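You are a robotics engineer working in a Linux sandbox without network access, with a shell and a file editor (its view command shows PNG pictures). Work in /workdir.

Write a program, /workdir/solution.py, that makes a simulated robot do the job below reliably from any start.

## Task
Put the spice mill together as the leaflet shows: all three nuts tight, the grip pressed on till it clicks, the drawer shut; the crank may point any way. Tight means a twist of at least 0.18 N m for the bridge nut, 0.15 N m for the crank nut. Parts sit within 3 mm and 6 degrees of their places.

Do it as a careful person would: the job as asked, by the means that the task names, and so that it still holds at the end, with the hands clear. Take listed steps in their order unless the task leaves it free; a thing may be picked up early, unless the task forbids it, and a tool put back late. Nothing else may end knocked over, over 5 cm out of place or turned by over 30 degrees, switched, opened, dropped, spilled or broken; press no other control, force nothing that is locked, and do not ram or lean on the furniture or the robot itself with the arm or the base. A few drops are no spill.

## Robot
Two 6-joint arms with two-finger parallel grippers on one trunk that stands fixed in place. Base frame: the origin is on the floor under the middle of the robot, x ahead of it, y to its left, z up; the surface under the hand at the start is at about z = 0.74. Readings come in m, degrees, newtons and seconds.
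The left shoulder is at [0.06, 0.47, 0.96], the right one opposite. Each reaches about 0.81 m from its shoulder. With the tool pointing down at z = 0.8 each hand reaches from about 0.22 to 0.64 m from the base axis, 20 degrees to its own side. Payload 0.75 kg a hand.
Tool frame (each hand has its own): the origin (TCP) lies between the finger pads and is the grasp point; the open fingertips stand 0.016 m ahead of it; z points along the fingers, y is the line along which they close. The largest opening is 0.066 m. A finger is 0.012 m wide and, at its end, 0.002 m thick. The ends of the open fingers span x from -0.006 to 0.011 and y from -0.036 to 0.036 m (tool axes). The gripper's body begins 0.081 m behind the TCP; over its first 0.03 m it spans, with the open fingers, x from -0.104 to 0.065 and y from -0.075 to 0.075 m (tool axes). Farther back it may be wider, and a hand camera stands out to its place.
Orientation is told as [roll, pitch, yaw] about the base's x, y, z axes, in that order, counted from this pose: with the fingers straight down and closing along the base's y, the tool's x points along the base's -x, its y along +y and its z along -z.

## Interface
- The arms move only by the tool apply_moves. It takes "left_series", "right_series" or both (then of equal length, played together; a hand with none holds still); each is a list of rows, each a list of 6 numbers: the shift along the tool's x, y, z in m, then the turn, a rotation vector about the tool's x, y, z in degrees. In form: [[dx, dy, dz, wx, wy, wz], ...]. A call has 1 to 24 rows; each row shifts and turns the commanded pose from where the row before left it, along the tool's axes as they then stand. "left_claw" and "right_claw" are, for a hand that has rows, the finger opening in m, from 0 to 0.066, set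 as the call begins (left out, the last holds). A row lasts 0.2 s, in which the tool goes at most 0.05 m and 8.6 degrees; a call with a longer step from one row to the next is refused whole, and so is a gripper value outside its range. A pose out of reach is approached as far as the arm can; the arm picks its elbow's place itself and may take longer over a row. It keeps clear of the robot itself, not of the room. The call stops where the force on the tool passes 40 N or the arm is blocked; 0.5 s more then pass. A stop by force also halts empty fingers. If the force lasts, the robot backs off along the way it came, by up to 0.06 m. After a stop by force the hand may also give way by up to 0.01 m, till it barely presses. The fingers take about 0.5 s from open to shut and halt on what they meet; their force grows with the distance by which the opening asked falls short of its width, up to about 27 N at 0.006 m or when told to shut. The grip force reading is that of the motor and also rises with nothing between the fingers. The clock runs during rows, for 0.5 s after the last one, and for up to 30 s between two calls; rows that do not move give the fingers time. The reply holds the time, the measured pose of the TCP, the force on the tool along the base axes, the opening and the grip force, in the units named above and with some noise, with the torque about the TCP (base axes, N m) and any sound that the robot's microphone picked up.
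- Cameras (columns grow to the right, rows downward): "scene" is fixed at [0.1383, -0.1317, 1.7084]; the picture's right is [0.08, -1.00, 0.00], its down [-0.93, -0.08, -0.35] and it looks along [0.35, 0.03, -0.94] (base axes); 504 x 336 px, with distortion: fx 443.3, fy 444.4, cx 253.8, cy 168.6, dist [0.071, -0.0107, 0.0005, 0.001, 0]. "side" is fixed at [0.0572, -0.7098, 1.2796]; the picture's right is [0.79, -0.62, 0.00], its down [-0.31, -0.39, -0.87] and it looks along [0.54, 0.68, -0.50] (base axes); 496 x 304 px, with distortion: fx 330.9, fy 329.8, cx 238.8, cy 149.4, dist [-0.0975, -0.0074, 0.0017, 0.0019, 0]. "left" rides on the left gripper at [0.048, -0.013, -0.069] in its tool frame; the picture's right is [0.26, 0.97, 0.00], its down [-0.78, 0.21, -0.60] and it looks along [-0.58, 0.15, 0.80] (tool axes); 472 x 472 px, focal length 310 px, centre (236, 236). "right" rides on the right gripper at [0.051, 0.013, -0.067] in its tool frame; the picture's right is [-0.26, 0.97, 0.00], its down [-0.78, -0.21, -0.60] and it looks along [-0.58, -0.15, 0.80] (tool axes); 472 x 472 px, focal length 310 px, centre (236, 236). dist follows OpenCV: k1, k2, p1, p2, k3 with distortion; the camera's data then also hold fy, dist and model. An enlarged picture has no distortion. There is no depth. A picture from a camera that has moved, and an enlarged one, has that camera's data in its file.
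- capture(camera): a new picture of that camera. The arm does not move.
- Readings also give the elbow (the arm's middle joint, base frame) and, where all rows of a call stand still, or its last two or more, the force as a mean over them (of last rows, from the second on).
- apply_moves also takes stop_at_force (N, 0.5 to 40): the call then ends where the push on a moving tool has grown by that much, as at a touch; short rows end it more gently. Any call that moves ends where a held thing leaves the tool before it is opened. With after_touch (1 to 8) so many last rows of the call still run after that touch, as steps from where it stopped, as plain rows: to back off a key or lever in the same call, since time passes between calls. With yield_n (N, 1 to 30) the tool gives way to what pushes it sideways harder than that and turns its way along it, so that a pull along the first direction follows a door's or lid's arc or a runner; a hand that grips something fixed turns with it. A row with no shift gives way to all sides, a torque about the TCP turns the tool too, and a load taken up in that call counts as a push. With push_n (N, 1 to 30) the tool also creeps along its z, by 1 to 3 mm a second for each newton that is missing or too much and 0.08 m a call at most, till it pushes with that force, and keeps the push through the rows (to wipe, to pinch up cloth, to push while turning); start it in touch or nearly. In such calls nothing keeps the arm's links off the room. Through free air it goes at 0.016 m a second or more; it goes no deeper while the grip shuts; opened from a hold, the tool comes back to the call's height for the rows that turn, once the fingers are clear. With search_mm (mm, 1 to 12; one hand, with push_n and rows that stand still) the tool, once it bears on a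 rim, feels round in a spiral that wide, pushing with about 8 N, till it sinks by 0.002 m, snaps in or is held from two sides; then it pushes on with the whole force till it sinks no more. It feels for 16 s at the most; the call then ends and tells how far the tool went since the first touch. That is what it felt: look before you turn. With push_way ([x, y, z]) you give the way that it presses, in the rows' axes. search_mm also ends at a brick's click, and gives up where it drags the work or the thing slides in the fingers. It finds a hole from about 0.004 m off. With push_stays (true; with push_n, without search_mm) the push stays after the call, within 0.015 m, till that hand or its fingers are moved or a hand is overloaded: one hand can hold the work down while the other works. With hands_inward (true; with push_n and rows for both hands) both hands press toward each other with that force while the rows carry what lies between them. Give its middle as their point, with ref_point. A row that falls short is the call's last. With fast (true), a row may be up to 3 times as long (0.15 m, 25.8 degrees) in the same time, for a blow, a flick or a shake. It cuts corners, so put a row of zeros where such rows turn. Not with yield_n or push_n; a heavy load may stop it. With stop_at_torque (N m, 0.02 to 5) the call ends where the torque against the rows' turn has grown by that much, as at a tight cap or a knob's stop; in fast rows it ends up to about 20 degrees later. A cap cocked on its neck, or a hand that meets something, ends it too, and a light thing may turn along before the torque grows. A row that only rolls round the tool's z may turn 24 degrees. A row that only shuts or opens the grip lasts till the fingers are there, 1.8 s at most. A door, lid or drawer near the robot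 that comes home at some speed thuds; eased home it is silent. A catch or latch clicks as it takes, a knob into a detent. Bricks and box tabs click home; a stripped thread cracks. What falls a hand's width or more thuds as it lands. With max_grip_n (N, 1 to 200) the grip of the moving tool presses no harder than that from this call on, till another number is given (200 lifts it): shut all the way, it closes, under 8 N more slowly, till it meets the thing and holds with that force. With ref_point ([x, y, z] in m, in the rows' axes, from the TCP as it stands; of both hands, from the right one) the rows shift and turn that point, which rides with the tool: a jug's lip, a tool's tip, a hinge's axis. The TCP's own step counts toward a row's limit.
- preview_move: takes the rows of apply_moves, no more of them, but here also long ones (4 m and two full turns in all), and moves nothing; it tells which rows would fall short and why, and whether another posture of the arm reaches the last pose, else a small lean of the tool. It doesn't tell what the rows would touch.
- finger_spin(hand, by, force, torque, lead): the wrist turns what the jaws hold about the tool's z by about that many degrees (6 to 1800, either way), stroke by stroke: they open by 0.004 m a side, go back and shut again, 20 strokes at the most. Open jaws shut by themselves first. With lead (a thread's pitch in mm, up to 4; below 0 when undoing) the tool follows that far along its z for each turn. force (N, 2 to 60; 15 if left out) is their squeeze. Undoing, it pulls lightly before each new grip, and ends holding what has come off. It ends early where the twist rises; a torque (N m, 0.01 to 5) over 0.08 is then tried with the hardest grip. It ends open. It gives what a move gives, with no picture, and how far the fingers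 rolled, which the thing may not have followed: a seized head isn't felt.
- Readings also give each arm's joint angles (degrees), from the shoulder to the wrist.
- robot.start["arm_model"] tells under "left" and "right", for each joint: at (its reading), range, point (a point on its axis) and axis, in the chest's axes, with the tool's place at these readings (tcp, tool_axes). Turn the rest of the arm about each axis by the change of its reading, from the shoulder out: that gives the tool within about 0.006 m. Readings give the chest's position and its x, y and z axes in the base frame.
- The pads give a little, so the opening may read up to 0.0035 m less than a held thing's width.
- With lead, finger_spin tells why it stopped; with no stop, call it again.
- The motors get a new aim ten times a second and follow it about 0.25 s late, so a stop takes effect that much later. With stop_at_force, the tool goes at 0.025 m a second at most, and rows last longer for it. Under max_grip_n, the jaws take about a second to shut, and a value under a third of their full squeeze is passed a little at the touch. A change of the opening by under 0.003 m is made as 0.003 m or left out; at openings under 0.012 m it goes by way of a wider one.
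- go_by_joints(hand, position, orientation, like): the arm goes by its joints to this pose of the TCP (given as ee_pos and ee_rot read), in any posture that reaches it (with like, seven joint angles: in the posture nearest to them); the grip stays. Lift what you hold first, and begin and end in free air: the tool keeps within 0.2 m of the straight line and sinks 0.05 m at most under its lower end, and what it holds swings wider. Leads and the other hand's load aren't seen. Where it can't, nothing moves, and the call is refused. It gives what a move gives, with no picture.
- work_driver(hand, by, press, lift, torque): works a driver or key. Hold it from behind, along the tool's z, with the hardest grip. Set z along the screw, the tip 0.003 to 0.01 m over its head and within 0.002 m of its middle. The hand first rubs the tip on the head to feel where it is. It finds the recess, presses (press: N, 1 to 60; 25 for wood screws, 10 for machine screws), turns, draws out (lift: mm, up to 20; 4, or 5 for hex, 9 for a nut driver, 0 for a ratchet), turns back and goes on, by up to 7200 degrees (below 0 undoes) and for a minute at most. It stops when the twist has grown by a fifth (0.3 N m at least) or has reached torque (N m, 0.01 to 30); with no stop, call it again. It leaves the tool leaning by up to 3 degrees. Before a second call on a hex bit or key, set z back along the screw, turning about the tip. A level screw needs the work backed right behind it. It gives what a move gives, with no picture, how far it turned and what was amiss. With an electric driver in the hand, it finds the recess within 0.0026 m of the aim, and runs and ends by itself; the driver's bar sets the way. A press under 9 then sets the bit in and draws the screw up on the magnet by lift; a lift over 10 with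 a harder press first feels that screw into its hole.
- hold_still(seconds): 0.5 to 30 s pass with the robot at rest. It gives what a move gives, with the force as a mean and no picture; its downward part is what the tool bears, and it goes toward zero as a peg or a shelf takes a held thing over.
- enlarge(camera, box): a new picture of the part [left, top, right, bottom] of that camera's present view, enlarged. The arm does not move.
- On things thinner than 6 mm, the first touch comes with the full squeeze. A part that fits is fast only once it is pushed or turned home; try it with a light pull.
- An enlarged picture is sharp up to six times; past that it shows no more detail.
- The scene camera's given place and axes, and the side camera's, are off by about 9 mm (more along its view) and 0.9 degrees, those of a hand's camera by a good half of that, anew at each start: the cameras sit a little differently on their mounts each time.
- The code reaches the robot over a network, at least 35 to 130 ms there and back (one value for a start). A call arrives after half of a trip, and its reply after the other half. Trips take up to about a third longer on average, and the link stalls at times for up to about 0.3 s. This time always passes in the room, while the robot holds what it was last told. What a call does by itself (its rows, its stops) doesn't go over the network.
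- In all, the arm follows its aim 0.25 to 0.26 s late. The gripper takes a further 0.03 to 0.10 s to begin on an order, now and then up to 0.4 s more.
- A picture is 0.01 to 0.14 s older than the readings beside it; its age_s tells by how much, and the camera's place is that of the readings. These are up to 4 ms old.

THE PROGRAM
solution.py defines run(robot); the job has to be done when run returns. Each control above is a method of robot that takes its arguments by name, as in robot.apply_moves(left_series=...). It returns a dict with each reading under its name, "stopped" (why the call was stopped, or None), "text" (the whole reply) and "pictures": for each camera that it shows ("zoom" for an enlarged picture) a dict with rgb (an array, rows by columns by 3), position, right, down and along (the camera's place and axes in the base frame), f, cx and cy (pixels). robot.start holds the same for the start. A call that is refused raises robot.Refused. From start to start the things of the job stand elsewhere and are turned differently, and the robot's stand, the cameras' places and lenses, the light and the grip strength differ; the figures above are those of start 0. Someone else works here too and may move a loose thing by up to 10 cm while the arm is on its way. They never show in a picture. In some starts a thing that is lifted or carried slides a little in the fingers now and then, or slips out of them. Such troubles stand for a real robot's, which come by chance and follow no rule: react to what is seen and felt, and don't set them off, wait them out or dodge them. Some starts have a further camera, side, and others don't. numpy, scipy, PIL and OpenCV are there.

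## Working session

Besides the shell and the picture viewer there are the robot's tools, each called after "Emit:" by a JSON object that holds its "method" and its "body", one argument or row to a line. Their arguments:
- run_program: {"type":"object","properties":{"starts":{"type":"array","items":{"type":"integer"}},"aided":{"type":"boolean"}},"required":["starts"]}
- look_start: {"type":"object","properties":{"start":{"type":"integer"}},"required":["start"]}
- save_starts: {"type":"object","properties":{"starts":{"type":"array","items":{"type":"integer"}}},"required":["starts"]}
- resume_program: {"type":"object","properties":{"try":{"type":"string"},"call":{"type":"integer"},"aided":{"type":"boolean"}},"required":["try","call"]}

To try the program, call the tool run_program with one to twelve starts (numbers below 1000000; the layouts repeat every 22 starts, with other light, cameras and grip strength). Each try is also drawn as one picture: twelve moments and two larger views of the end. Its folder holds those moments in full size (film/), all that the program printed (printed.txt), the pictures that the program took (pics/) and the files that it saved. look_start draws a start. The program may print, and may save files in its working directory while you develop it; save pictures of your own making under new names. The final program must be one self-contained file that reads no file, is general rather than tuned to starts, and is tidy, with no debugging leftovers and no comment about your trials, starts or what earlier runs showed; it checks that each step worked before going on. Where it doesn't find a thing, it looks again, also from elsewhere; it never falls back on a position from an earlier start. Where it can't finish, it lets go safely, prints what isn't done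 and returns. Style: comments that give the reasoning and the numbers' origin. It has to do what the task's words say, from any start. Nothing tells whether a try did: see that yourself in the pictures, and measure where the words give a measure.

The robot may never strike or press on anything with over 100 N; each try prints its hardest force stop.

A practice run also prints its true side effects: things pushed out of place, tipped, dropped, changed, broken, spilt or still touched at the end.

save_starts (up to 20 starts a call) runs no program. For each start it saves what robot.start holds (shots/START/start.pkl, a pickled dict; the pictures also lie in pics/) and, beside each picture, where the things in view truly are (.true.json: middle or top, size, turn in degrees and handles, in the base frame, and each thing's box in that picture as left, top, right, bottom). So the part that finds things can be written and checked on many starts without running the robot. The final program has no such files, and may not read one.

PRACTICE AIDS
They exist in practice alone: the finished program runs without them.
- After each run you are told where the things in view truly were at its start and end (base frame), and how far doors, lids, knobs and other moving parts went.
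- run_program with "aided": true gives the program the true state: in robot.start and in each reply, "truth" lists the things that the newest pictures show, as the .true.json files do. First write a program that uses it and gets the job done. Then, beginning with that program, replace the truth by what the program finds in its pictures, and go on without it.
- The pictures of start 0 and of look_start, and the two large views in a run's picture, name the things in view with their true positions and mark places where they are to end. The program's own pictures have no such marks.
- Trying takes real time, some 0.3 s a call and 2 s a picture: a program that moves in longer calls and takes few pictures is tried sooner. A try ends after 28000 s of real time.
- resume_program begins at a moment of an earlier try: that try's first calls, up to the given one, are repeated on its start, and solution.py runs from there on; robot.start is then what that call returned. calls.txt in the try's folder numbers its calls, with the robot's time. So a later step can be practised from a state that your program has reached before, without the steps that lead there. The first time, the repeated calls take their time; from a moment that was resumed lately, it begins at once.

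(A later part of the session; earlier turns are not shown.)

```bash
cd /workdir; cat src/40_plan.py src/75_clear.py
```

```text
# ---------------------------------------------------------------------------------------------------------------
# Room: what the hand must keep clear of, and the grasps
# ---------------------------------------------------------------------------------------------------------------

def post(r, z0, z1, x=0, y=0):
    return x - r, x + r, y - r, y + r, z0, z1, r


# Boxes (x0, x1, y0, y1, z0, z1, radius of the upright edges) that enclose each thing.
SOLIDS = {
    'mill': [(-84, 56, -66, 66, 0, PORCH, 6), (-42, 42, -46, 46, 0, TOP, 0), (-48, 48, -60, 60, 58, TOP, 6),
             *(post(r, TOP, z, y=y) for y in (-STUD_Y, STUD_Y) for r, z in ((3, STUD_TIP), (6, TOP + 4)))],
    'block': [(-35, 35, -35, 35, 0, 18, 6)],
    'drawer': [(-36, 34, -29, 29, 0, 32, 0), (-55, -36, -9, 9, 8, 26, 3)],
    'spindle': [post(13, 0, 10), post(5, -11, 106)],
    'ring': [post(21, 0, 26)],
    'hopper': [post(34, 17, 34), post(29, 0, 17)],
    'bridge': [(-60, 60, -12, 12, 0, 14, 11)],
    'nut': [post(13, 0, 16)],
    'crank': [post(11, 0, 11.5), (0, 79, -7, 7, 0, 9.5, 6), post(3.5, 0, 25, x=PIN)],
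    'cap': [post(13, 0, 18)],
    'grip': [post(13.5, 9, 33), post(10, 0, 9)],
    'leaflet': [(-3, 100, -213, 213, 0, 312, 0)],
    'lane': [(-143, -84, -34, 34, 0, 40, 5)],
    'assembly': [post(34, TOP, 108), (-13, 13, -61, 61, 108, 138, 11), post(13, 108, 174)],
    'hand': [(-14, 11, -23, 23, -2, 16, 3), (-24, 17, -39, 39, -35, -2, 10), (-32, 32, -42, 42, -81, -35, 10),
             (-24, 24, -76, 76, -107, -80, 0), (24, 66, -24, 24, -92, -66, 0), (-36, 36, -34, 34, -240, -107, 10),
             (-110, -34, -34, 34, -152, -103, 0)],      # one that stays at the mill, in its tool's frame
    'stand': [(-300, 203, -700, 700, 780, 836, 0)],       # the plate that carries the arms, in the base frame
}


def grid(x0, x1, y0, y1, z0, z1, step):
    """Points on the faces of a box."""
    axes = [np.linspace(a, b, int((b - a) / step) + 2) for a, b in ((x0, x1), (y0, y1), (z0, z1))]
    points = np.stack(np.meshgrid(*axes), -1).reshape(-1, 3)
    return points[((points == (x0, y0, z0)) | (points == (x1, y1, z1))).any(1)]


def finger_points():
    """Points on the finger at +y when shut; its sections are (z, x0, x1, y0, y1)."""
    sections = np.array([(-81, -25, 25, 5, 26), (-55, -32, 32, 5, 27), (-35, -23, 16, 4, 25), (16, -5, 6, 0, 2)])
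    rows = [[np.interp(z, sections[:, 0], column) for column in sections.T[1:]] + [z, z]
            for z in np.linspace(-81, 16, 17)]
    return np.unique(np.vstack([grid(*row, 7) for row in rows]), axis=0)


FINGER_POINTS = finger_points()
# The fingers' rail, the hand's camera, the wrist, and the large camera mount.
HAND_POINTS = np.vstack([grid(-24, 24, -76, 76, -107, -80, 10), grid(25, 66, -24, 24, -92, -66, 10),
                         grid(-34, 34, -28, 28, -215, -107, 14), grid(-110, -34, -34, 34, -152, -103, 14)])


LOOSE = ('drawer', 'block', 'hopper', 'bridge', 'crank', 'ring', 'nut', 'nut', 'cap', 'grip', 'spindle')


class Thing:
    def __init__(self, kind, M):
        self.kind, self.pose, self.shape, self.loose = kind, M, SHAPES.get(kind), kind in LOOSE
        self.sure = True        # of the side on which it lies

    @property
    def middle(self):
        return apply(self.pose, self.shape.middle)

    def slide_to(self, M):
        """Takes place and heading from a fit, whose height and tilt only hold the camera's errors."""
        middle = shift(*self.shape.middle)
        self.pose = moved(self.pose @ middle, gap(self.pose @ middle, M @ middle) * (1, 1, 0, 0, 0, 1)) @ inv(middle)


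class Room:
    """The table and some things on it."""

    def __init__(self, things):
        self.boxes = []
        for thing in things:
            for *bounds, r in SOLIDS[thing.kind]:
                low, high = np.array(bounds[::2], float), np.array(bounds[1::2], float)
                self.boxes.append((inv(thing.pose @ shift(*(low + high) / 2)), (high - low) / 2 - (r, r, 0), r))

    def __add__(self, other):
        both = Room([])
        both.boxes = self.boxes + other.boxes
        return both

    def distance(self, points, limit=30.0):
        """The least distance from some points to the things, up to a limit."""
        middle = (points.min(0) + points.max(0)) / 2
        radius = norm(points - middle, axis=1).max()
        for frame, half, r in self.boxes:
            if norm(np.maximum(abs(apply(frame, middle)) - half, 0)) - r - radius < limit:
                d = abs(apply(frame, points)) - half
                flat = np.hypot(*np.maximum(d[:, :2], 0).T) + np.minimum(d[:, :2].max(1), 0) - r
                both = np.hypot(np.maximum(flat, 0), np.maximum(d[:, 2], 0)) + np.minimum(np.maximum(flat, d[:, 2]), 0)
                limit = min(limit, both.min())
        return limit

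    def clearance(self, P, opening):
        """How near the hand comes to anything.  Only the fingertips are let near the table."""
        finger = FINGER_POINTS + (0, opening / 2, 0)
        fingers, hand = apply(P, np.vstack([finger, finger * (1, -1, 1)])), apply(P, HAND_POINTS)
        return min(self.distance(fingers), self.distance(hand) - 2, hand[:, 2].min() - 2, 8 * fingers[:, 2].min())


class Grasp:
    """The tool's pose on a part, the part's width there, the opening to come with, and how little it is liked."""

    def __init__(self, M, width, opening, cost):
        self.pose, self.width, self.opening, self.cost = M, width, opening, cost


PAD = 9         # how far ahead of the TCP the fingers bear on a part: they taper, and meet it near their tips
TILTS = (10, 20, 30, 38, 45, 52)


def pinch(point, azimuth, tilt, width, cost=0.0, spare=16, back=0.0):
    M = lean(point, azimuth, tilt) @ shift(z=-PAD - back)
    return Grasp(M, width, min(width + spare, OPEN), cost + abs(tilt - 25) / 30)


def grasps_for(kind):
    """The grasps by which a part can be fitted."""
    if kind == 'drawer':
        return [pinch((-18, 0, 18), azimuth, tilt, 58) for azimuth in (0, 180) for tilt in TILTS]
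    if kind == 'spindle':
        # Should it have fallen over, it is taken near its cone, where it lies highest, and with the very fingertips.
        return ([pinch((0, 0, z), 0, tilt, 10, (z - 50) / 30, 24) for z in (50, 66, 80) for tilt in TILTS]
                + [pinch((0, 0, z), 0, tilt, 10, 1.5, 24, 2.5) for z in (38, 50) for tilt in (45, 52, 60, 68)])
    if kind == 'ring':
        return [pinch((0, 0, 21), 0, tilt, 42, spare=14) for tilt in TILTS]
    if kind == 'hopper':
        # Wider than the jaws open, it is taken by its wall, which flares by 14 degrees near the rim.
        return [Grasp(shift(0, side * 31.6, 29) @ turn(0, -side * 14) @ lean((0, 0, 0), 0, tilt) @ shift(z=-PAD - 1),
                      3, 22, tilt / 30) for side in (1, -1) for tilt in (0, *TILTS)]
    if kind == 'bridge':
        return [pinch((x, 0, 12), 0, tilt, 24, (x / 25) ** 2) for x in (0, -14, -28, -40) for tilt in TILTS]
    if kind in ('nut', 'cap'):
        return [pinch((0, 0, 11), 0, tilt, 26) for tilt in TILTS]
    if kind == 'crank':
        return [pinch((x, 0, 10.5), azimuth, tilt, 14) for x, azimuth in ((20, 0), (26, 180)) for tilt in TILTS]
    # The grip lies on its side, so the fingers come at it from any angle to its axis.
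    return [pinch((0, 0, 22.5), 0, tilt, 27, abs(abs(tilt) - 55) / 60 - abs(tilt - 25) / 30 + 0.5 * (tilt < 0))
            for tilt in (-100, -85, -70, -55, -45, -35, -26, 40, 50, 60, 70, 80, 90, 100, 110, 120, 127)]


# Lines along which the jaws can close on a part that is only to be moved: a point, its axes (y is the line),
# the width, how little it is liked, and how far the fingers may tilt from the part's z axis.
ACROSS, ALONG, UPRIGHT = np.eye(4), turn(2, 90), turn(0, 90)
PINCHES = {
    'drawer': [((-18, 0, 16), ACROSS, 58, 0.3, 180), ((12, 0, 16), ACROSS, 58, 0.5, 180),
               ((-49, 0, 17), ACROSS, 17, 1.5, 180), ((-10, 0, 16), UPRIGHT, 31, 1, 180),
               *(((0, y, 24), ACROSS, 4, 1, 45) for y in (-27, 27)), ((32, 0, 24), ALONG, 4, 1.2, 30)],
    'spindle': [((0, 0, z), ACROSS, 10, 0.3, 150) for z in (32, 55, 78)],
    'ring': [((0, 0, 13), ACROSS, 42, 0.3, 180)],
    'hopper': [((0, 0, 8), ACROSS, 52, 0.5, -70)],          # by its foot, and then only from beside or below
    'bridge': [((x, 0, 7), axes, width, 0.3 + abs(x) / 45, 180)
               for x in (0, -25, -48, 25) for axes, width in ((ACROSS, 24), (UPRIGHT, 14))],
    'nut': [((0, 0, 10.5), ACROSS, 26, 0.3, 180)],
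    'cap': [((0, 0, 10.5), ACROSS, 26, 0.3, 180)],
    'crank': [*(((x, 0, 5), ACROSS, 14, 0.3 + abs(x - 30) / 40, 180) for x in (22, 40, 56)),
              ((35, 0, 5), UPRIGHT, 10, 0.5, 180), *(((0, 0, 6), turn(2, a), 22, 1.2, 70) for a in (0, 25, -25))],
    'grip': [((0, 0, 22), ACROSS, 27, 0.3, 180), ((0, 0, 10), ACROSS, 20, 1.5, 180), ((0, 0, 17), UPRIGHT, 33, 1.5, 0)],
}


def rough_grasps(kind):
    """The grasps by which a part can be moved, however it lies.  Some are shallow, to stay off the table."""
    grasps = grasps_for(kind)
    for point, axes, width, cost, limit in PINCHES[kind]:
        for tilt in range(-180, 180, 12):
            for azimuth, back in ((0, 0), (180, 0), (0, 4.5), (180, 4.5)):
                if abs(tilt) <= limit or 0 < -limit <= abs(tilt):
                    M = shift(*point) @ axes @ lean((0, 0, 0), azimuth, tilt) @ shift(z=-PAD - back)
                    grasps.append(Grasp(M, width, min(width + 12, OPEN), cost + back / 9))
    return grasps
# ---------------------------------------------------------------------------------------------------------------
# Parts that are in the way, have fallen over, or lie where no hand can take them
# ---------------------------------------------------------------------------------------------------------------

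SHOVE = 54          # the longest push between two looks: a pushed part soon veers off


def pushed(thing, start, direction, radius):
    """The poses of a part, each 2 mm, as a round peg goes against it in a straight line.

    The part slides and turns as the table's friction, spread evenly under it, lets it; the peg slips along it
    where it would have to push more than 25 degrees off the edge's normal.
    """
    hull = cv2.convexHull(np.float32(apply(thing.pose, thing.shape.points)[:, :2]))[:, 0]
    edge = level(np.vstack([np.linspace(a, b, int(norm(b - a)) + 2)[1:] for a, b in zip(hull, np.roll(hull, 1, 0))]), 0)
    spread, M = 0.5 * ((edge - edge.mean(0)) ** 2).sum(1).mean(), np.eye(4)
    for step in count():
        peg, points = start + 2 * step * direction, apply(M, edge)
        contact, middle = points[norm(points - peg, axis=1).argmin()], points.mean(0)
        if norm(contact - peg) < radius:
            lever = np.cross((0, 0, 1), contact - middle)
            give, normal = np.eye(3) + np.outer(lever, lever) / spread, (contact - peg) / norm(contact - peg)
            angle = np.clip(wrap(heading(np.linalg.solve(give, direction)) - heading(normal)), -25, 25)
            force = apply(turn(2, angle), normal)
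            force *= (radius - norm(contact - peg)) / max(normal @ give @ force, 0.5)
            M = shift(*middle + force) @ turn(2, np.degrees(lever @ force / spread)) @ shift(*-middle) @ M
        yield M @ thing.pose


class Porter(Handler):
    def within_reach(self, kind, M, room, limit=np.inf):
        return any(effort(hold) < limit for hold in self.takes(kind, M, room, rough_grasps(kind)))

    def leave_on_table(self, thing, takes):
        """One of some holds, and a hold that leaves the part on a free patch, as near to its first rest as can be."""
        kind, room = thing.kind, self.room(thing)
        for more in (0, 25, 40, 55, 70, 90):
            pitch = RESTS[kind][0][0]
            pitch = abs(pitch - more)
            sides = {(pitch, 0), (-pitch, 0), (0, pitch), (0, -pitch)} if len(spins(kind)) < 3 else [(pitch, 0)]
            legs = [(take, hold_on_table(take.arm, take.grasp, kind, M, room, 0.75 if more else 0.3))
                    for tilts in sides for M in self.free_places(thing, tilts, takes[0].arm, *self.arms, spots=4)
                    for take in takes]
            best = min(legs, key=lambda leg: effort(*leg), default=None)
            if best and effort(*best) < np.inf:
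                return best

    def put_aside(self, thing):
        """Moves a part to a free patch; tells whether there was a way to."""
        def awkward(take):
            # A hand tilts by some 55 degrees; a grasp farther than that from the part's top can't set it upright.
            return effort(take) + max(125 - slant(take.grasp.pose), 0) / 10 * (RESTS[thing.kind][0][0] == 0)

        takes = feasible(self.takes(thing.kind, thing.pose, self.room(thing), rough_grasps(thing.kind)))
        leg = takes and self.leave_on_table(thing, sorted(takes, key=awkward)[:5])
        if leg:
            self.carry(thing, *leg)
        return bool(leg)

    def carry(self, thing, take, leave):
        print('CARRY', thing.kind, take.arm.side, round(take.cost, 1), round(leave.cost, 1), to_vector(take.grasp.pose), to_vector(leave.pose))
        self.pick(thing, take)
        self.set_down(leave)

    def put_down(self, arm):
        """Empties a hand."""
        thing, held = arm.held
        grasp = Grasp(inv(held), arm.hold.grasp.width, arm.hold.grasp.opening, 0)
        leg = self.leave_on_table(thing, [Hold(0, arm, grasp, None)])
        if leg is None:
            raise Trouble(f'there is no place to put the {thing.kind} down')
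        self.set_down(leg[1])

    def pushes(self, thing, arms):
        """The straight pushes that one of the arms can give a part: length, hold, direction, the part's poses.

        The peg is the shut fingertips, or the cone of the held spindle, which reaches behind the mill and farther out.
        """
        held = arms[0].held
        if held:
            radius, tool = 13 if thing.middle[2] > 9 else 7, inv(held[1])
            styles = [shift(z=16) @ turn(1, -a) @ turn(2, -heading(tool[:2, 2])) @ tool for a in (0, 12, 24, 36)]
        else:
            radius, styles = 5, [lean((0, 0, 7), 0, tilt) @ shift(z=-16) for tilt in (10, 25, 40, 50, 57)]
        room, part = self.room(thing, *held[:1] if held else ()), Room([thing])
        middle = thing.middle * (1, 1, 0)
        for angle in range(0, 360, 15):
            along, across = turn(2, angle)[:3, :2].T
            half = abs((apply(thing.pose, thing.shape.points) - middle) @ across).max()
            for aside in (0, -0.75 * half, 0.75 * half) if half > 25 else (0,):
                start = middle + aside * across
                while part.distance(start[None] + (0, 0, 8)) < radius + 9:
                    start = start - 2 * along
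                hold = self.hold_for_pushing(start, along * SHOVE, radius, styles, room, arms, part)
                if hold.cost < np.inf:
                    poses = list(islice(pushed(thing, start, along, radius), 100))
                    for length in (24, 38, SHOVE, 80, 110, 140, 170, 198):
                        end = self.hold_for_pushing(start + along * length, 0 * along, radius, styles, room, arms, Room([]))
                        if end.cost == np.inf or any(room.distance(apply(M, thing.shape.points)) < 1
                                                     for M in poses[length // 2:max(length // 2 - 16, 8):-4]):
                            break
                        yield length, hold, along, poses

    def plan_push(self, thing, goal_room, arms):
        """The shortest push after which a hand can take a part, or else one that brings it nearer and into the open."""
        def remoteness(M):
            p = apply(M, thing.shape.middle)
            return min(abs(norm((p - arm.shoulder)[:2]) - 450) for arm in self.arms) - goal_room.distance(p[None], 60)

        pushes = sorted(self.pushes(thing, arms), key=lambda push: push[0] + 25 * push[1].cost)
        for length, hold, along, poses in pushes:
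            if any(effort(take) < 2.5 for take in self.takes(thing.kind, poses[length // 2], goal_room, grasps_for(thing.kind))):
                break
        else:
            gains = [remoteness(thing.pose) - remoteness(poses[length // 2]) - length / 8 for length, _, _, poses in pushes]
            if max(gains, default=0) <= 0:
                return None
            length, hold, along, poses = pushes[np.argmax(gains)]
        return hold, along * min(length, SHOVE), poses[min(length, SHOVE) // 2]

    def hold_for_pushing(self, start, way, radius, styles, room, arms, part):
        pegs = np.array([start + way * k + (0, 0, z) for k in (0, 0.5, 1) for z in (12, 30)])
        holds = [Hold(np.inf, None, None, None)]
        for arm in arms if room.distance(pegs) > radius + 3 else ():
            opening = arm.width if arm.held else 0
            tools = [shift(*start) @ turn(2, heading(start - arm.shoulder) + aside) @ style
                     for style in styles for aside in (0, -12, 12, -25, 25, -40, 40, -65, 65, -90, 90)]
            options = [(P, [P, shift(*way) @ P, shift(*way / 2) @ P, shift(z=35) @ P]) for P in tools
                       if arm.margin(P) > 0 and part.clearance(P, opening) > 2.5]
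            holds.append(easiest(arm, None, room, opening, options))
        return min(holds, key=lambda hold: hold.cost)

    def nudge(self, thing, goal_room, arms):
        """Pushes a part toward a place where a hand can take it; tells whether there was a way to."""
        push = self.plan_push(thing, goal_room, arms)
        if push:
            self.shove(thing, *push)
        return bool(push)

    def shove(self, thing, hold, way, expected):
        arm, before = hold.arm, thing.middle
        print('SHOVE', thing.kind, arm.side, round(hold.cost, 1), to_vector(hold.pose), way, to_vector(expected))
        self.park(self.other(arm))
        self.travel(arm, shift(z=45) @ hold.pose, OPEN)
        arm.line(shift(z=35) @ hold.pose, 6)
        P = shift(*apply(self.see_lying(arm, thing, 4), thing.shape.middle) - before) @ hold.pose
        if not arm.held:
            arm.jaws(0)
        self.lower(arm, P, feel=0, step=6)
        # Where the shoulder has to rise on the way, its friction is taken up first, or the peg would drag.
        for _ in range(6 if (arm.joints_for(shift(*way) @ P) - arm.joints)[1] < -0.3 else 0):
            if (arm.pose - P)[2, 3] < 2:
                arm.line(shift(z=3.5) @ arm.pose, 3)
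        for share in np.linspace(0, 1, int(norm(way) / 5) + 1)[1:]:
            arm.line(shift(*way * share) @ P, 2.5)
            print('    shove', gap(shift(*way * share) @ P, arm.pose), arm.force)
            if norm(gap(shift(*way * share) @ P, arm.pose)[:2]) > 8:
                break
        arm.line(shift(*-6 * way / norm(way)) @ arm.pose, 3)
        self.lift(arm, 35)
        thing.pose, self.begun = expected, True
        self.inspect(thing)

    def free(self, thing):
        """Does one thing that makes a part easier to take: moves it, moves a neighbour, or pushes it."""
        neighbours = [t for t in self.movable() if t is not thing and norm(t.middle - thing.middle) < 160]
        if not (self.put_aside(thing)
                or any(self.within_reach(thing.kind, thing.pose, self.room(thing, t)) and self.put_aside(t)
                       for t in neighbours)
                or self.nudge(thing, self.room(thing), self.arms)):
            raise Trouble(f'no hand can get at the {thing.kind}', thing)

    def movable(self):
        """The parts that may be put elsewhere for the time being."""
        return [t for t in self.things if t.loose and t.kind not in ('block', 'spindle')]

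    def stranded(self):
        """The parts that no hand could take once the mill is built up."""
        room = Room([t for t in self.things if not t.loose or t.kind == 'block'] + [Thing('assembly', np.eye(4))])
        return [t for t in self.movable() if not self.within_reach(t.kind, t.pose, room, 3.5)]

    def bring_near(self, arms):
        """Moves or pushes the stranded parts, as far as there is a way to."""
        for thing in self.stranded():
            for _ in range(7):
                room = self.room(thing, *self.loose('spindle')) + Room([Thing('assembly', np.eye(4))])
                if not ((arms[0].held is None and self.put_aside(thing)) or self.nudge(thing, room, arms)):
                    break
                if thing not in self.stranded():
                    break

    def fetch(self, kind, leave):
        """Gets a part into a hand that can bring it to the mill; gives the hold for that."""
        for arm in self.arms:
            if arm.held:
                thing, old = arm.held[0], arm.hold
                # After a failure the same grasp gets one more try; more for the spindle, which can't stand on the table.
                if thing.kind == kind and old.failures < (4 if kind == 'spindle' else 1):
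                    hold = leave(arm, old.grasp, self.room(thing))
                    old.failures += 1
                    if hold.cost < np.inf:
                        return hold
                self.put_down(arm)
        for _ in range(8):
            plans = [(*self.plan(thing, leave), thing) for thing in self.loose(kind)]
            cost, legs, thing = min(plans, key=lambda plan: plan[0])
            if cost < np.inf:
                break
            self.free(thing)
        else:
            raise Trouble(f'no way was found to bring the {kind} to the mill')
        print('PLAN', thing.kind, *[f'{a.arm.side} {a.cost:.1f} {b.cost:.1f} {a.grasp.pose[:3, 3]} {180 - slant(a.grasp.pose):.0f} {to_vector(b.pose)}' for a, b in legs])
        take, hold = legs[-1]
        if len(legs) > 1:
            self.carry(thing, *legs[0])
            take.pose = shift(*(thing.pose - legs[0][1].pose)[:2, 3]) @ take.pose
        self.pick(thing, take)
        return hold
```

```bash
cd /workdir; cat src/50_survey.py; sed -n 60,160p src/20_vision.py
```

```text
# ---------------------------------------------------------------------------------------------------------------
# Searching a whole picture: colour proposes places, the edge fit confirms them
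# ---------------------------------------------------------------------------------------------------------------

TABLE_Z, TABLE_EDGE = 740, 200      # in the base frame; the stand's plate comes up to that edge

# Tints as log(red / green), log(blue / green) and log(brightness), each less the mat's, and their spreads.
# Taken against the mat they hardly depend on the light or the camera.
WOOD, BLACK = ((0.39, -0.28, -0.1), (0.12, 0.14, 0.6)), ((0.13, 0.12, -0.65), (0.09, 0.09, 0.4))
STEEL = (0.08, 0.08, -0.4), (0.09, 0.09, 0.8)
TINTS = {'mill': ((0.41, -0.12, -0.5), (0.12, 0.1, 0.5)), 'block': WOOD, 'drawer': WOOD, 'grip': WOOD,
         'hopper': ((0.7, -0.63, -0.9), (0.22, 0.35, 0.7)), 'crank': ((1.0, 0.02, -0.3), (0.3, 0.18, 0.7)),
         'nut': ((0.3, -0.75, 0), (0.17, 0.3, 0.8)), 'ring': STEEL, 'spindle': STEEL, 'bridge': BLACK, 'cap': BLACK}
# After how many degrees an upright thing looks the same again, and in what steps its heading is tried.
TURNS = {'mill': (360, 12), 'block': (90, 10), 'drawer': (360, 10), 'bridge': (180, 6), 'crank': (360, 8),
         'grip': (1, 20), 'cap': (60, 20), 'hopper': (1, 15), 'ring': (1, 20), 'nut': (1, 20), 'spindle': (1, 5)}
# The tilts (about y, then about x) in which a thing can lie: the faces of its convex hull that are under its
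# weight.  The first is how it is best taken from.
RESTS = {'mill': [(0, 0)], 'block': [(0, 0)], 'spindle': [(95.4, 0)], 'grip': [(75.2, 0), (0, 0)],
         'drawer': [(0, 0), (180, 0), (90, 0), (0, 90), (0, -90)], 'bridge': [(0, 0), (0, 90)],
         'crank': [(0, 0), (170, 0), (0, 90), (0, -90)], 'ring': [(0, 0), (90, 0), (180, 0)],
         'hopper': [(0, 0), (78.4, 0), (180, 0)], 'nut': [(0, 0), (44, 0), (90, 0), (180, 0)],
         'cap': [(0, 0), (38, 0), (90, 0), (180, 0)]}
LEAFLET_LEAN = turn(1, 30)


def resting(kind, pitch, roll):
    """A thing so tilted on the table, its middle over the origin."""
    shape, M = SHAPES[kind], turn(1, pitch) @ turn(0, roll)
    return shift(*-apply(M, shape.middle)[:2], -apply(M, shape.points)[:, 2].min()) @ M


def period(kind, M):
    """After how many degrees about the vertical a thing at a pose looks the same again."""
    return TURNS[kind][0] if abs(M[2, 2]) > 0.9 else 360


def mosaic(robot, corners):
    """One sharp picture without distortion of the scene within some corners (base frame), joined from enlargements."""
    lens = robot.start['pictures']['scene']
    p = apply(inv(camera_pose(lens)), corners)
    p = p[:, :2] / p[:, 2:]
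    r2, (k1, k2) = (p ** 2).sum(1, keepdims=True), lens.get('dist', (0, 0))[:2]
    u = p * (1 + k1 * r2 + k2 * r2 ** 2) * lens['f'] + (lens['cx'], lens['cy'])
    wanted = cv2.convexHull(u.astype(np.float32))
    size = np.array(lens['rgb'].shape[1::-1])
    tile = size // 4                    # four times enlarged, a pixel is about 0.7 mm
    last = np.clip(u.max(0) - tile, 0, size - tile)
    first = np.clip(u.min(0), 0, last)
    counts = np.ceil((last - first) / (tile - 8)).astype(int) + 1
    tiles = []
    for x in np.linspace(first[0], last[0], counts[0]).astype(int):
        for y in np.linspace(first[1], last[1], counts[1]).astype(int):
            if cv2.intersectConvexConvex(wanted, np.float32(oblong(x, x + tile[0], y, y + tile[1])))[0] > 0:
                box = [int(v) for v in (x, y, x + tile[0], y + tile[1])]
                tiles.append(robot.enlarge(camera='scene', box=box)['pictures']['zoom'])
    f = tiles[0]['f']
    spans = np.array([[(np.array(corner) - (t['cx'], t['cy'])) * f / t['f']
                       for corner in ((0, 0), t['rgb'].shape[1::-1])] for t in tiles])
    origin = spans[:, 0].min(0)
    size = tuple(int(v) for v in spans[:, 1].max(0) - origin)
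    total, weight = 0, 1e-6
    for t, span in zip(tiles, spans):
        k = f / t['f']
        to_whole = np.c_[np.eye(2) * k, span[0] - origin + (k - 1) / 2]
        inside = np.pad(np.ones(np.subtract(t['rgb'].shape[:2], 2), np.uint8), 1)
        share = cv2.warpAffine(cv2.distanceTransform(inside, cv2.DIST_C, 3), to_whole, size)[..., None]
        total = total + share * cv2.warpAffine(t['rgb'], to_whole, size, flags=cv2.INTER_CUBIC)
        weight = weight + share
    return dict(tiles[0], rgb=(total / weight).astype(np.uint8), cx=-origin[0], cy=-origin[1])


class Tints:
    """A view's colours as tints against the mat, at half its size."""

    def __init__(self, view, area):
        self.view = view
        log = np.log(view.image[::2, ::2] + 4)
        tint = np.stack([log[..., 0] - log[..., 1], log[..., 2] - log[..., 1], log.mean(2)], -1)
        rows, columns = np.indices(tint.shape[:2])
        x, y, _ = np.moveaxis(self.ground(np.stack([columns, rows], -1), 0), -1, 0)
        self.inside = (x > area[0]) & (x < area[1]) & (y > area[2]) & (y < area[3]) & (tint[..., 2] > 2.2)
        green = self.inside & (tint[..., 0] + tint[..., 1] < -0.1)
        self.tint = tint - (np.median(tint[green], 0) if green.any() else 0)
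        self.mat = np.exp(-0.5 * ((self.tint[..., :2] / 0.07) ** 2).sum(2))

    def ground(self, u, z):
        """Where the rays through some pixels meet the height z."""
        view = self.view
        rays = np.concatenate([(2 * u - view.centre) / view.f, np.ones_like(u[..., :1])], -1) @ view.camera[:3, :3].T
        return view.camera[:3, 3] + rays * (z - view.camera[2, 3]) / np.minimum(rays[..., 2:], -1e-3)

    def likeness(self, kind):
        middle, spread = TINTS[kind]
        return np.exp(-0.5 * (((self.tint - middle) / spread) ** 2).sum(2)) * (1 - self.mat)

    def covered(self, things):
        mask = np.zeros(self.mat.shape, np.uint8)
        for shape, M in things:
            for triangle in np.int32(self.view.pixels(apply(M, shape.points)).clip(-9999, 9999) / 2)[shape.triangles]:
                cv2.fillConvexPoly(mask, triangle, 1)
        return mask > 0

    def belief(self, kind, found, others):
        """Rates a fit from 0 to 1: by its edges, the colour within them, and a change of colour outside."""
        likeness, free = self.likeness(kind), ~self.covered([*others, *self.view.blockers])
        whole = self.covered([(SHAPES[kind], found.pose)])
        around = (cv2.dilate(whole.view(np.uint8), np.ones((9, 9))) > 0) & ~whole & free
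        if (whole & free).sum() < 0.45 * whole.sum() or not around.any():
            return 0.0
        inside, outside = likeness[whole & free].mean(), likeness[around].mean()
        return found.score * float(np.clip((inside - outside) / (0.12 if TINTS[kind] is STEEL else 0.25), 0, 1))

    def blobs(self, kind, others):
        """Pixels where the colour suggests a thing of a kind, the likeliest first."""
        scale = self.view.f / 2 / norm(self.ground(self.view.size / 4, 0) - self.view.camera[:3, 3])
        blur = np.clip(0.35 * min(SHAPES[kind].radius, 20 if kind == 'spindle' else 999) * scale, 2, 30)
        likeness = (self.likeness(kind) * ~self.covered([*others, *self.view.blockers])).astype(np.float32)
        blobs = (cv2.GaussianBlur(likeness, (0, 0), blur) - cv2.GaussianBlur(likeness, (0, 0), 2.5 * blur)) * self.inside
        while blobs.max() > 0.02:
            u = cv2.minMaxLoc(blobs)[3]
            cv2.circle(blobs, u, int(3 * blur), 0, -1)
            yield np.array(u, float)

    def search(self, kind, others, sigma, rests=1, blanks=()):
        """The likeliest thing of a kind on the table, in one of its first rests and not at a blank; and the belief."""
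        shape, view, best = SHAPES[kind], self.view, (0.0, None)
        for rest in (resting(kind, *tilts) for tilts in RESTS[kind][:rests]):
            height, headings = apply(rest, shape.middle)[2], range(0, period(kind, rest), TURNS[kind][1])
            for u in islice(self.blobs(kind, others), 4 + 30 // len(headings)):
                x, y, _ = self.ground(u, height)
                reach = 8 + (0.8 if kind == 'spindle' else 0.3) * shape.radius
                slid = [view.slide(shape, shift(x, y) @ turn(2, a) @ rest, reach, others) for a in headings]
                belief = 0
                for match, M in sorted(slid, key=lambda s: -s[0])[:2]:
                    at = apply(M, shape.middle)
                    if match > 0.1 and all(norm((at - blank)[:2]) > 12 for blank in blanks):
                        # Sliding goes across the view; back along the ray, the thing is on the table again.
                        thing = Thing(kind, shift(*(self.ground(view.pixels(at) / 2, height) - at)) @ M)
                        found = fit([(view, shape, np.eye(4))], thing.pose, thing.pose, sigma, shift(*thing.middle), others)
                        thing.slide_to(found.pose)
                        belief = max(belief, self.belief(kind, found, others))
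                        best = max(best, (belief, thing), key=lambda b: b[0])
                if belief > 0.7:
                    break
        return best

    def leaflet(self):
        """The leaflet stands behind the mill and faces it; it is matched by its outline alone."""
        view, shape = self.view, SHAPES['leaflet']
        slid = [view.slide(shape, shift(160, y) @ turn(2, a) @ LEAFLET_LEAN, 80, step=4)
                for a in range(-30, 31, 2) for y in (-100, 0, 100)]
        fits = []
        for _, M in sorted(slid, key=lambda s: -s[0])[:4]:
            M = shift(*self.ground(view.pixels(M[:3, 3]) / 2, 0) - M[:3, 3]) @ M
            fits.append(fit([(view, shape, np.eye(4))], M, M, (30, 30, 3, 0.5, 1, 5), pose(None, M[:3, 3]),
                            reaches=(24, 16, 10, 6, 4, 3, 2)))
        return max(fits, key=lambda f: f.score)
        keep[keep] = ~self.hidden(points[keep], [(shape, M), *others, *self.blockers])
        along = along[e[keep]] / norm(along[e[keep]], axis=1)[:, None]
        return points[keep], np.c_[along[:, 1], -along[:, 0]]

    def nearest_edges(self, u, normals, reach):
        """How far along each normal the likeliest edge lies, and how clear it is (0 to 1)."""
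        steps = np.arange(-reach - 2, reach + 3, dtype=np.float32)
        line = u[:, None] + steps[None, :, None] * normals[:, None]
        colour = 0
        for aside in (-1.2, 0, 1.2):
            at = (line + aside * normals[:, None, ::-1] * [-1, 1]).astype(np.float32)
            colour = colour + cv2.remap(self.image, at[..., 0], at[..., 1], cv2.INTER_LINEAR,
                                        borderMode=cv2.BORDER_REPLICATE) / 3
        change = colour[:, 2:] - colour[:, :-2]
        grey = change.mean(2, keepdims=True)
        # A change of hue counts for more than one of brightness, which shadows also make.
        strength = np.sqrt(grey[..., 0] ** 2 + 3 * ((change - grey) ** 2).sum(2))
        before, here, after = strength[:, :-2], strength[:, 1:-1], strength[:, 2:]
        peak = (here >= before) & (here > after)
        offset = steps[2:-2] + np.where(peak, 0.5 * (before - after) / np.minimum(before - 2 * here + after, -1e-6), 0)
        contrast = here / (colour[:, 2:-2].mean(2) + 20)
        clear = peak * np.clip((contrast - 0.02) / 0.12, 0, 1) * (1 + np.minimum(contrast, 1)) / 1.3
        best = np.arange(len(u)), (clear * np.exp(-0.5 * (offset / (0.6 * reach)) ** 2)).argmax(1)
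        return offset[best], np.minimum(clear[best], 1)

    def edge_maps(self, step):
        """How well an edge of each of eight directions fits at every step-th pixel; 0 on average by chance."""
        if step not in self.maps:
            small = cv2.GaussianBlur(self.image, (0, 0), 0.6 * step)[::step, ::step]
            grey = small.mean(2, keepdims=True)
            channels = np.concatenate([grey, 1.7 * (small - grey)], 2)
            gx, gy = (cv2.Sobel(channels, cv2.CV_32F, *d) / 4 / (grey + 20) for d in ((1, 0), (0, 1)))
            xx, xy, yy = (gx * gx).sum(2), (gx * gy).sum(2), (gy * gy).sum(2)
            strength, angle = np.clip((np.sqrt(xx + yy) - 0.03) / 0.15, 0, 1), 0.5 * np.arctan2(2 * xy, xx - yy)
            maps = [strength * (np.cos(angle - i * np.pi / 8) ** 8 - 0.27) / 0.73 for i in range(8)]
            self.maps[step] = np.pad(np.float32(maps), ((0, 0), (BORDER, BORDER), (BORDER, BORDER)))
        return self.maps[step]

    def slide(self, shape, M, reach, others=(), step=2):
        """Slides a shape across the picture by up to reach (mm).  Gives the best match and the pose there."""
        points, normals = self.outline(shape, M, others, 6)
        if len(points) < 8:
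            return 0.0, M
        scale = ((points - self.camera[:3, 3]) @ self.camera[:3, 2]).mean() / self.f
        r, maps = min(int(reach / scale / step) + 1, BORDER - 1), self.edge_maps(step)
        match = np.zeros((2 * r + 1, 2 * r + 1), np.float32)
        directions = np.round(np.arctan2(normals[:, 1], normals[:, 0]) / (np.pi / 8)).astype(int) % 8
        for (x, y), i in zip(np.round(self.pixels(points) / step).astype(int) + BORDER - r, directions):
            match += maps[i, y:y + 2 * r + 1, x:x + 2 * r + 1]
        y, x = np.unravel_index(match.argmax(), match.shape)
        return match.max() / len(points), shift(*(self.camera[:3, :2] @ [x - r, y - r] * step * scale)) @ M


class Fit:
    """A pose that was found; the share of the edges that were seen there, their number, and the pose's weight."""

    def __init__(self, M, score, count, weight):
        self.pose, self.score, self.count, self.weight = M, score, count, weight


def fit(sights, start, expected, sigma, frame, others=(), reaches=(10, 6, 4, 3, 2, 2)):
    """Fits one pose to sights: (view, shape, the shape's offset from that pose).

    The pose is held toward the expected one; sigma is its spread along and about the axes of frame.
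    """
    M, prior = start, np.diag(1 / np.asarray(sigma, float) ** 2)
    for reach in reaches:
        slopes, offsets, clears = [], [], []
        for view, shape, offset in sights:
            points, normals = view.outline(shape, M @ offset, others)
            if len(points):
                found, clear = view.nearest_edges(view.pixels(points), normals, reach)
                p = apply(inv(view.camera), points)
                slope = np.c_[normals, -(normals * p[:, :2]).sum(1) / p[:, 2]] * view.f / p[:, 2:]
                slope = slope @ view.camera[:3, :3].T @ frame[:3, :3]
                slopes.append(np.c_[slope, np.radians(np.cross(apply(inv(frame), points), slope))])
                offsets.append(found)
                clears.append(clear)
        if not slopes:
            return Fit(M, 0.0, 0, np.zeros((6, 6)))
        J, found, clear = np.vstack(slopes), np.concatenate(offsets), np.concatenate(clears)
        strayed = to_vector(inv(frame) @ M @ inv(expected) @ frame)
        # A wide search also takes wrong edges, so it is trusted less.
        trust = min(1.0, (3 / reach) ** 2)
        w = clear * trust
        for _ in range(8):
            weight = J.T @ (J * w[:, None])
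            step = np.linalg.solve(weight + prior, J.T @ (w * found) - prior @ strayed)
            rest = found - J @ step
            w = clear * trust / (1 + (rest / (0.25 * reach)) ** 2) ** 2
        M = frame @ from_vector(step) @ inv(frame) @ M
    return Fit(M, float((clear * (abs(rest) < 1)).mean()), len(rest), weight)


def locate(view, shape, expected, sigma, frame=None, others=(), guesses=None, reach=None, keep=2):
    """Finds a shape in one view: slides each guess into place, then fits the best of them."""
    frame = pose(None, apply(expected, shape.middle)) if frame is None else frame
    reach = 3 * max(sigma[:3]) if reach is None else reach
    slid = sorted((view.slide(shape, M, reach, others) for M in guesses or [expected]), key=lambda s: -s[0])
    fits = [fit([(view, shape, np.eye(4))], M, expected, sigma, frame, others) for _, M in slid[:keep]]
    return max(fits, key=lambda f: f.score)
```

```bash
cd /workdir; for s in 26 25 14; do echo "--- $s"; awk '/==== STEP 2/,/==== STEP 3/' runs/041_start$s/printed.txt | grep -E "push|SHUT|Trying" | tail -32 | cut -c1-150; done | head -90; grep -n "drawer" src/10_shapes.py; sed -n '/def drawer/,/^$/p' src/10_shapes.py
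```

```text
--- 26
    push [-64.8   -0.82   0.2   -0.05  -0.08  -0.07] 0.0 [-1.7 -3.1  1.6]
    push [-61.12   2.76  -0.04   0.15  -0.25   0.26] 2.3 [-1.4 -2.   1.6]
    push [-56.14   0.56  -0.66   0.13  -0.04   0.16] 3.3 [-1.4 -2.7  1. ]
    push [-49.17  -0.24  -1.     0.24   0.09   0.11] 2.4 [-2.3 -2.9  1.4]
    push [-43.62   1.45  -0.75   0.13  -0.11   0.04] 2.8 [-1.8 -2.9  1.2]
    push [-37.63  -1.34  -0.67  -0.11  -0.22  -0.18] 2.8 [-2.4 -2.3  1.5]
    push [-31.6   -0.07  -1.83  -0.15   0.11  -0.29] 2.8 [-2.8 -1.7  1.1]
    push [-24.95   0.7   -1.4   -0.18   0.33   0.2 ] 2.2 [-0.6 -1.9  1.2]
    push [-19.15  -0.38  -1.63   0.03   0.05   0.24] 2.4 [-1.7 -3.2  1.9]
    push [-13.61   1.02  -1.28   0.04  -0.03  -0.07] 2.8 [-1.9 -2.9  1.2]
    push [-10.84   2.59  -2.92  -0.1    0.08   0.17] 6.0 [-4.8 -3.3  2. ]
    push [-10.85   3.98  -3.83   0.07   0.2    0.4 ] 12.0 [-4.3 -2.3  1.8]
    push [-10.29   5.75  -5.36  -0.15   0.5    0.56] 17.5 [-15.7 -10.7   5.9]
  SHUT -0.7121931639278216 0.74 [-10.76  -1.08   0.6   -0.25  -0.42   0.78]
Trying to shut the drawer: the drawer stands 11 mm open.
    push [-31.39  -1.06  -2.03  -0.38   0.25  -0.09] 0.0 [-2.  -2.4  1.2]
    push [-26.1    1.66  -0.37   0.16  -0.3    0.04] 0.7 [-1.7 -1.8  1.1]
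    push [-20.53   0.94  -0.61   0.03  -0.29   0.17] 1.1 [-1.4 -2.6  1. ]
    push [-15.07  -0.27  -0.86  -0.     0.03   0.17] 1.7 [-2.  -2.8  0.9]
    push [-11.42   2.11  -2.41   0.1    0.26   0.42] 4.0 [-3.9 -3.2  0.8]
    push [-11.24   4.8   -4.33  -0.02   0.15   0.36] 9.8 [-8.9 -5.4  3.5]
    push [-11.28   6.88  -5.55  -0.1    0.36   0.27] 15.9 [-16.1 -10.9   5.8]
  SHUT 0.2788113806048358 0.85 [-11.28   0.09   1.2    0.03  -0.54   1.68]
Trying to shut the drawer: the drawer stands 11 mm open.
    push [-31.38   0.85   0.25   0.34  -0.09  -0.02] 0.0 [-1.9 -2.2  0.9]
    push [-25.6    0.74  -0.59   0.28  -0.18  -0.01] 0.2 [-1.7 -2.8  1.8]
    push [-20.35  -0.47  -1.33   0.01   0.02  -0.13] 1.0 [-2.  -3.5  1.2]
    push [-14.21   1.4   -1.6   -0.06   0.14   0.18] 0.8 [-2.7 -3.4  1.8]
    push [-11.53   0.78  -2.72  -0.26   0.23   0.24] 4.2 [-3.8 -2.8  0.6]
    push [-11.36   4.76  -3.36  -0.15   0.36   0.49] 10.0 [-11.5  -8.    5.4]
    push [-11.11   6.73  -4.49  -0.43   0.65   0.47] 15.7 [-19.3 -13.4   8.3]
  SHUT 0.11348516894846483 0.76 [-1.58 -0.07 -0.32  0.34  1.4   0.96]
--- 25
    push [-65.85   0.07   0.4   -0.07  -0.13   0.16] 0.0 [-1.3 -0.8  1.7]
    push [-61.86   1.64   0.6   -0.25  -0.42   0.32] 2.0 [-0.9 -1.3  1. ]
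    push [-56.25   0.47  -0.48  -0.02   0.11  -0.28] 2.4 [-1.7 -1.3  1. ]
    push [-49.14   0.55  -0.69   0.1    0.02   0.07] 1.3 [-0.4 -0.7  1.3]
    push [-43.24  -0.08  -0.61   0.29  -0.08   0.1 ] 1.4 [-2.2 -1.8  1.5]
    push [-37.94   0.64  -2.09   0.02   0.26  -0.13] 2.1 [-0.7 -1.8  1.6]
    push [-31.2   -1.61  -1.61  -0.11   0.08  -0.39] 1.4 [-2.2 -1.5  1.2]
    push [-25.95   0.38  -1.39  -0.16  -0.42   0.23] 2.1 [-2.  -1.4  1.4]
    push [-20.03   1.    -0.41   0.07   0.12   0.23] 2.2 [-1.9 -2.2  1.5]
    push [-13.36  -1.63  -1.74   0.13   0.23   0.1 ] 1.5 [-2.1 -1.3  1.1]
    push [-11.07   4.14  -3.88   0.25   0.15   0.35] 5.2 [-4.6 -1.   1.4]
    push [-10.93   4.9   -4.63  -0.2    0.48   0.49] 11.1 [-9.1 -2.8  2. ]
    push [-10.18   6.16  -5.58  -0.47   0.81   0.57] 16.3 [-20.6  -9.5   8.8]
  SHUT -0.817804921200846 0.72 [-5.2  -0.85  0.13 -0.15  0.18  0.81]
Trying to shut the drawer: the drawer stands 5 mm open.
    push [-24.66  -0.71   0.73  -0.21   0.19   0.05] 0.0 [-2.4 -1.4  1.2]
    push [-19.14  -0.69  -1.13  -0.01  -0.32  -0.12] 0.5 [-2.7 -2.2  1.3]
    push [-12.92   0.82  -0.21  -0.33  -0.38  -0.03] 0.3 [-1.5 -1.7  1.7]
    push [-11.62   4.3   -2.7    0.34   0.44   0.33] 5.0 [-4.3 -2.2  1.1]
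    push [-11.24   4.78  -3.21   0.02   0.45   0.44] 10.6 [-10.7  -5.3   5.3]
    push [-10.86   6.36  -4.73  -0.24   0.57   0.52] 16.2 [-22.1 -10.9  10.5]
  SHUT -0.13625156725058218 0.75 [ 0.33 -0.82 -0.12 -0.11 -0.05  0.64]
--- 14
    push [-64.24   0.89  -0.91  -0.01  -0.1    0.31] 0.0 [-0.3  1.3  1.1]
    push [-61.44  -0.94  -2.54  -0.15  -0.02  -0.45] 3.2 [-1.1  1.8  1.7]
    push [-55.22   0.08  -2.5    0.27   0.27  -0.34] 3.0 [-0.6  1.8  1.3]
    push [-49.18  -1.67  -1.23  -0.27   0.08   0.12] 2.9 [-1.8  1.8  1.3]
    push [-43.91   0.57  -2.18   0.06   0.17  -0.01] 3.7 [-1.6  1.8  0.9]
    push [-37.27  -0.13  -1.17   0.14   0.06  -0.17] 3.0 [-1.9  3.   2.1]
    push [-32.33  -0.48  -2.17   0.01  -0.14  -0.13] 4.1 [-0.7  2.2  1. ]
    push [-26.96  -0.46  -2.06  -0.01  -0.04   0.24] 4.7 [-1.2  1.6  1.9]
    push [-21.29   1.84  -1.91  -0.15   0.05   0.37] 5.0 [-1.2  1.9  0.9]
    push [-14.1   -1.52  -1.15  -0.21   0.14  -0.17] 3.9 [-1.5  1.7  1.7]
    push [-10.99  -1.81  -1.63   0.35   0.13  -0.49] 6.7 [-2.   2.   1.4]
    push [-10.81  -3.87  -3.82   0.06   0.03  -0.68] 12.6 [-6.1  2.4  1.1]
    push [-10.91  -5.22  -4.02   0.17   0.13  -0.73] 18.7 [-9.8  5.   4.2]
  SHUT -0.09183642161152505 0.75 [ 1.82  0.14  0.27  0.11 -0.11 -0.2 ]
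95:def drawer_shape():
119:    'drawer': drawer_shape(),
def drawer_shape():
    """The origin is under the middle of the box; the knob is toward -x."""
    outer, inner = oblong(-30.3, 34.1, -29, 29), oblong(-30.3, 30.1, -25, 25)
    box = np.array([level(outer * 0, 0), level(outer, 0), level(outer, 30.3), level(inner, 30.3), level(inner, 4.5),
                    level(inner * 0, 4.5)])
    knob = lathe([(4.5, 0), (4.5, 7.9), (6.1, 8.2), (8.6, 10.5), (8.6, 15.6), (6, 19.2), (0, 19.2)], 24)
    return Shape([box, prism(oblong(-36, -30.3, -29, 29), 0, 32), apply(shift(-36, 0, 16.9) @ turn(1, -90), knob)])
```

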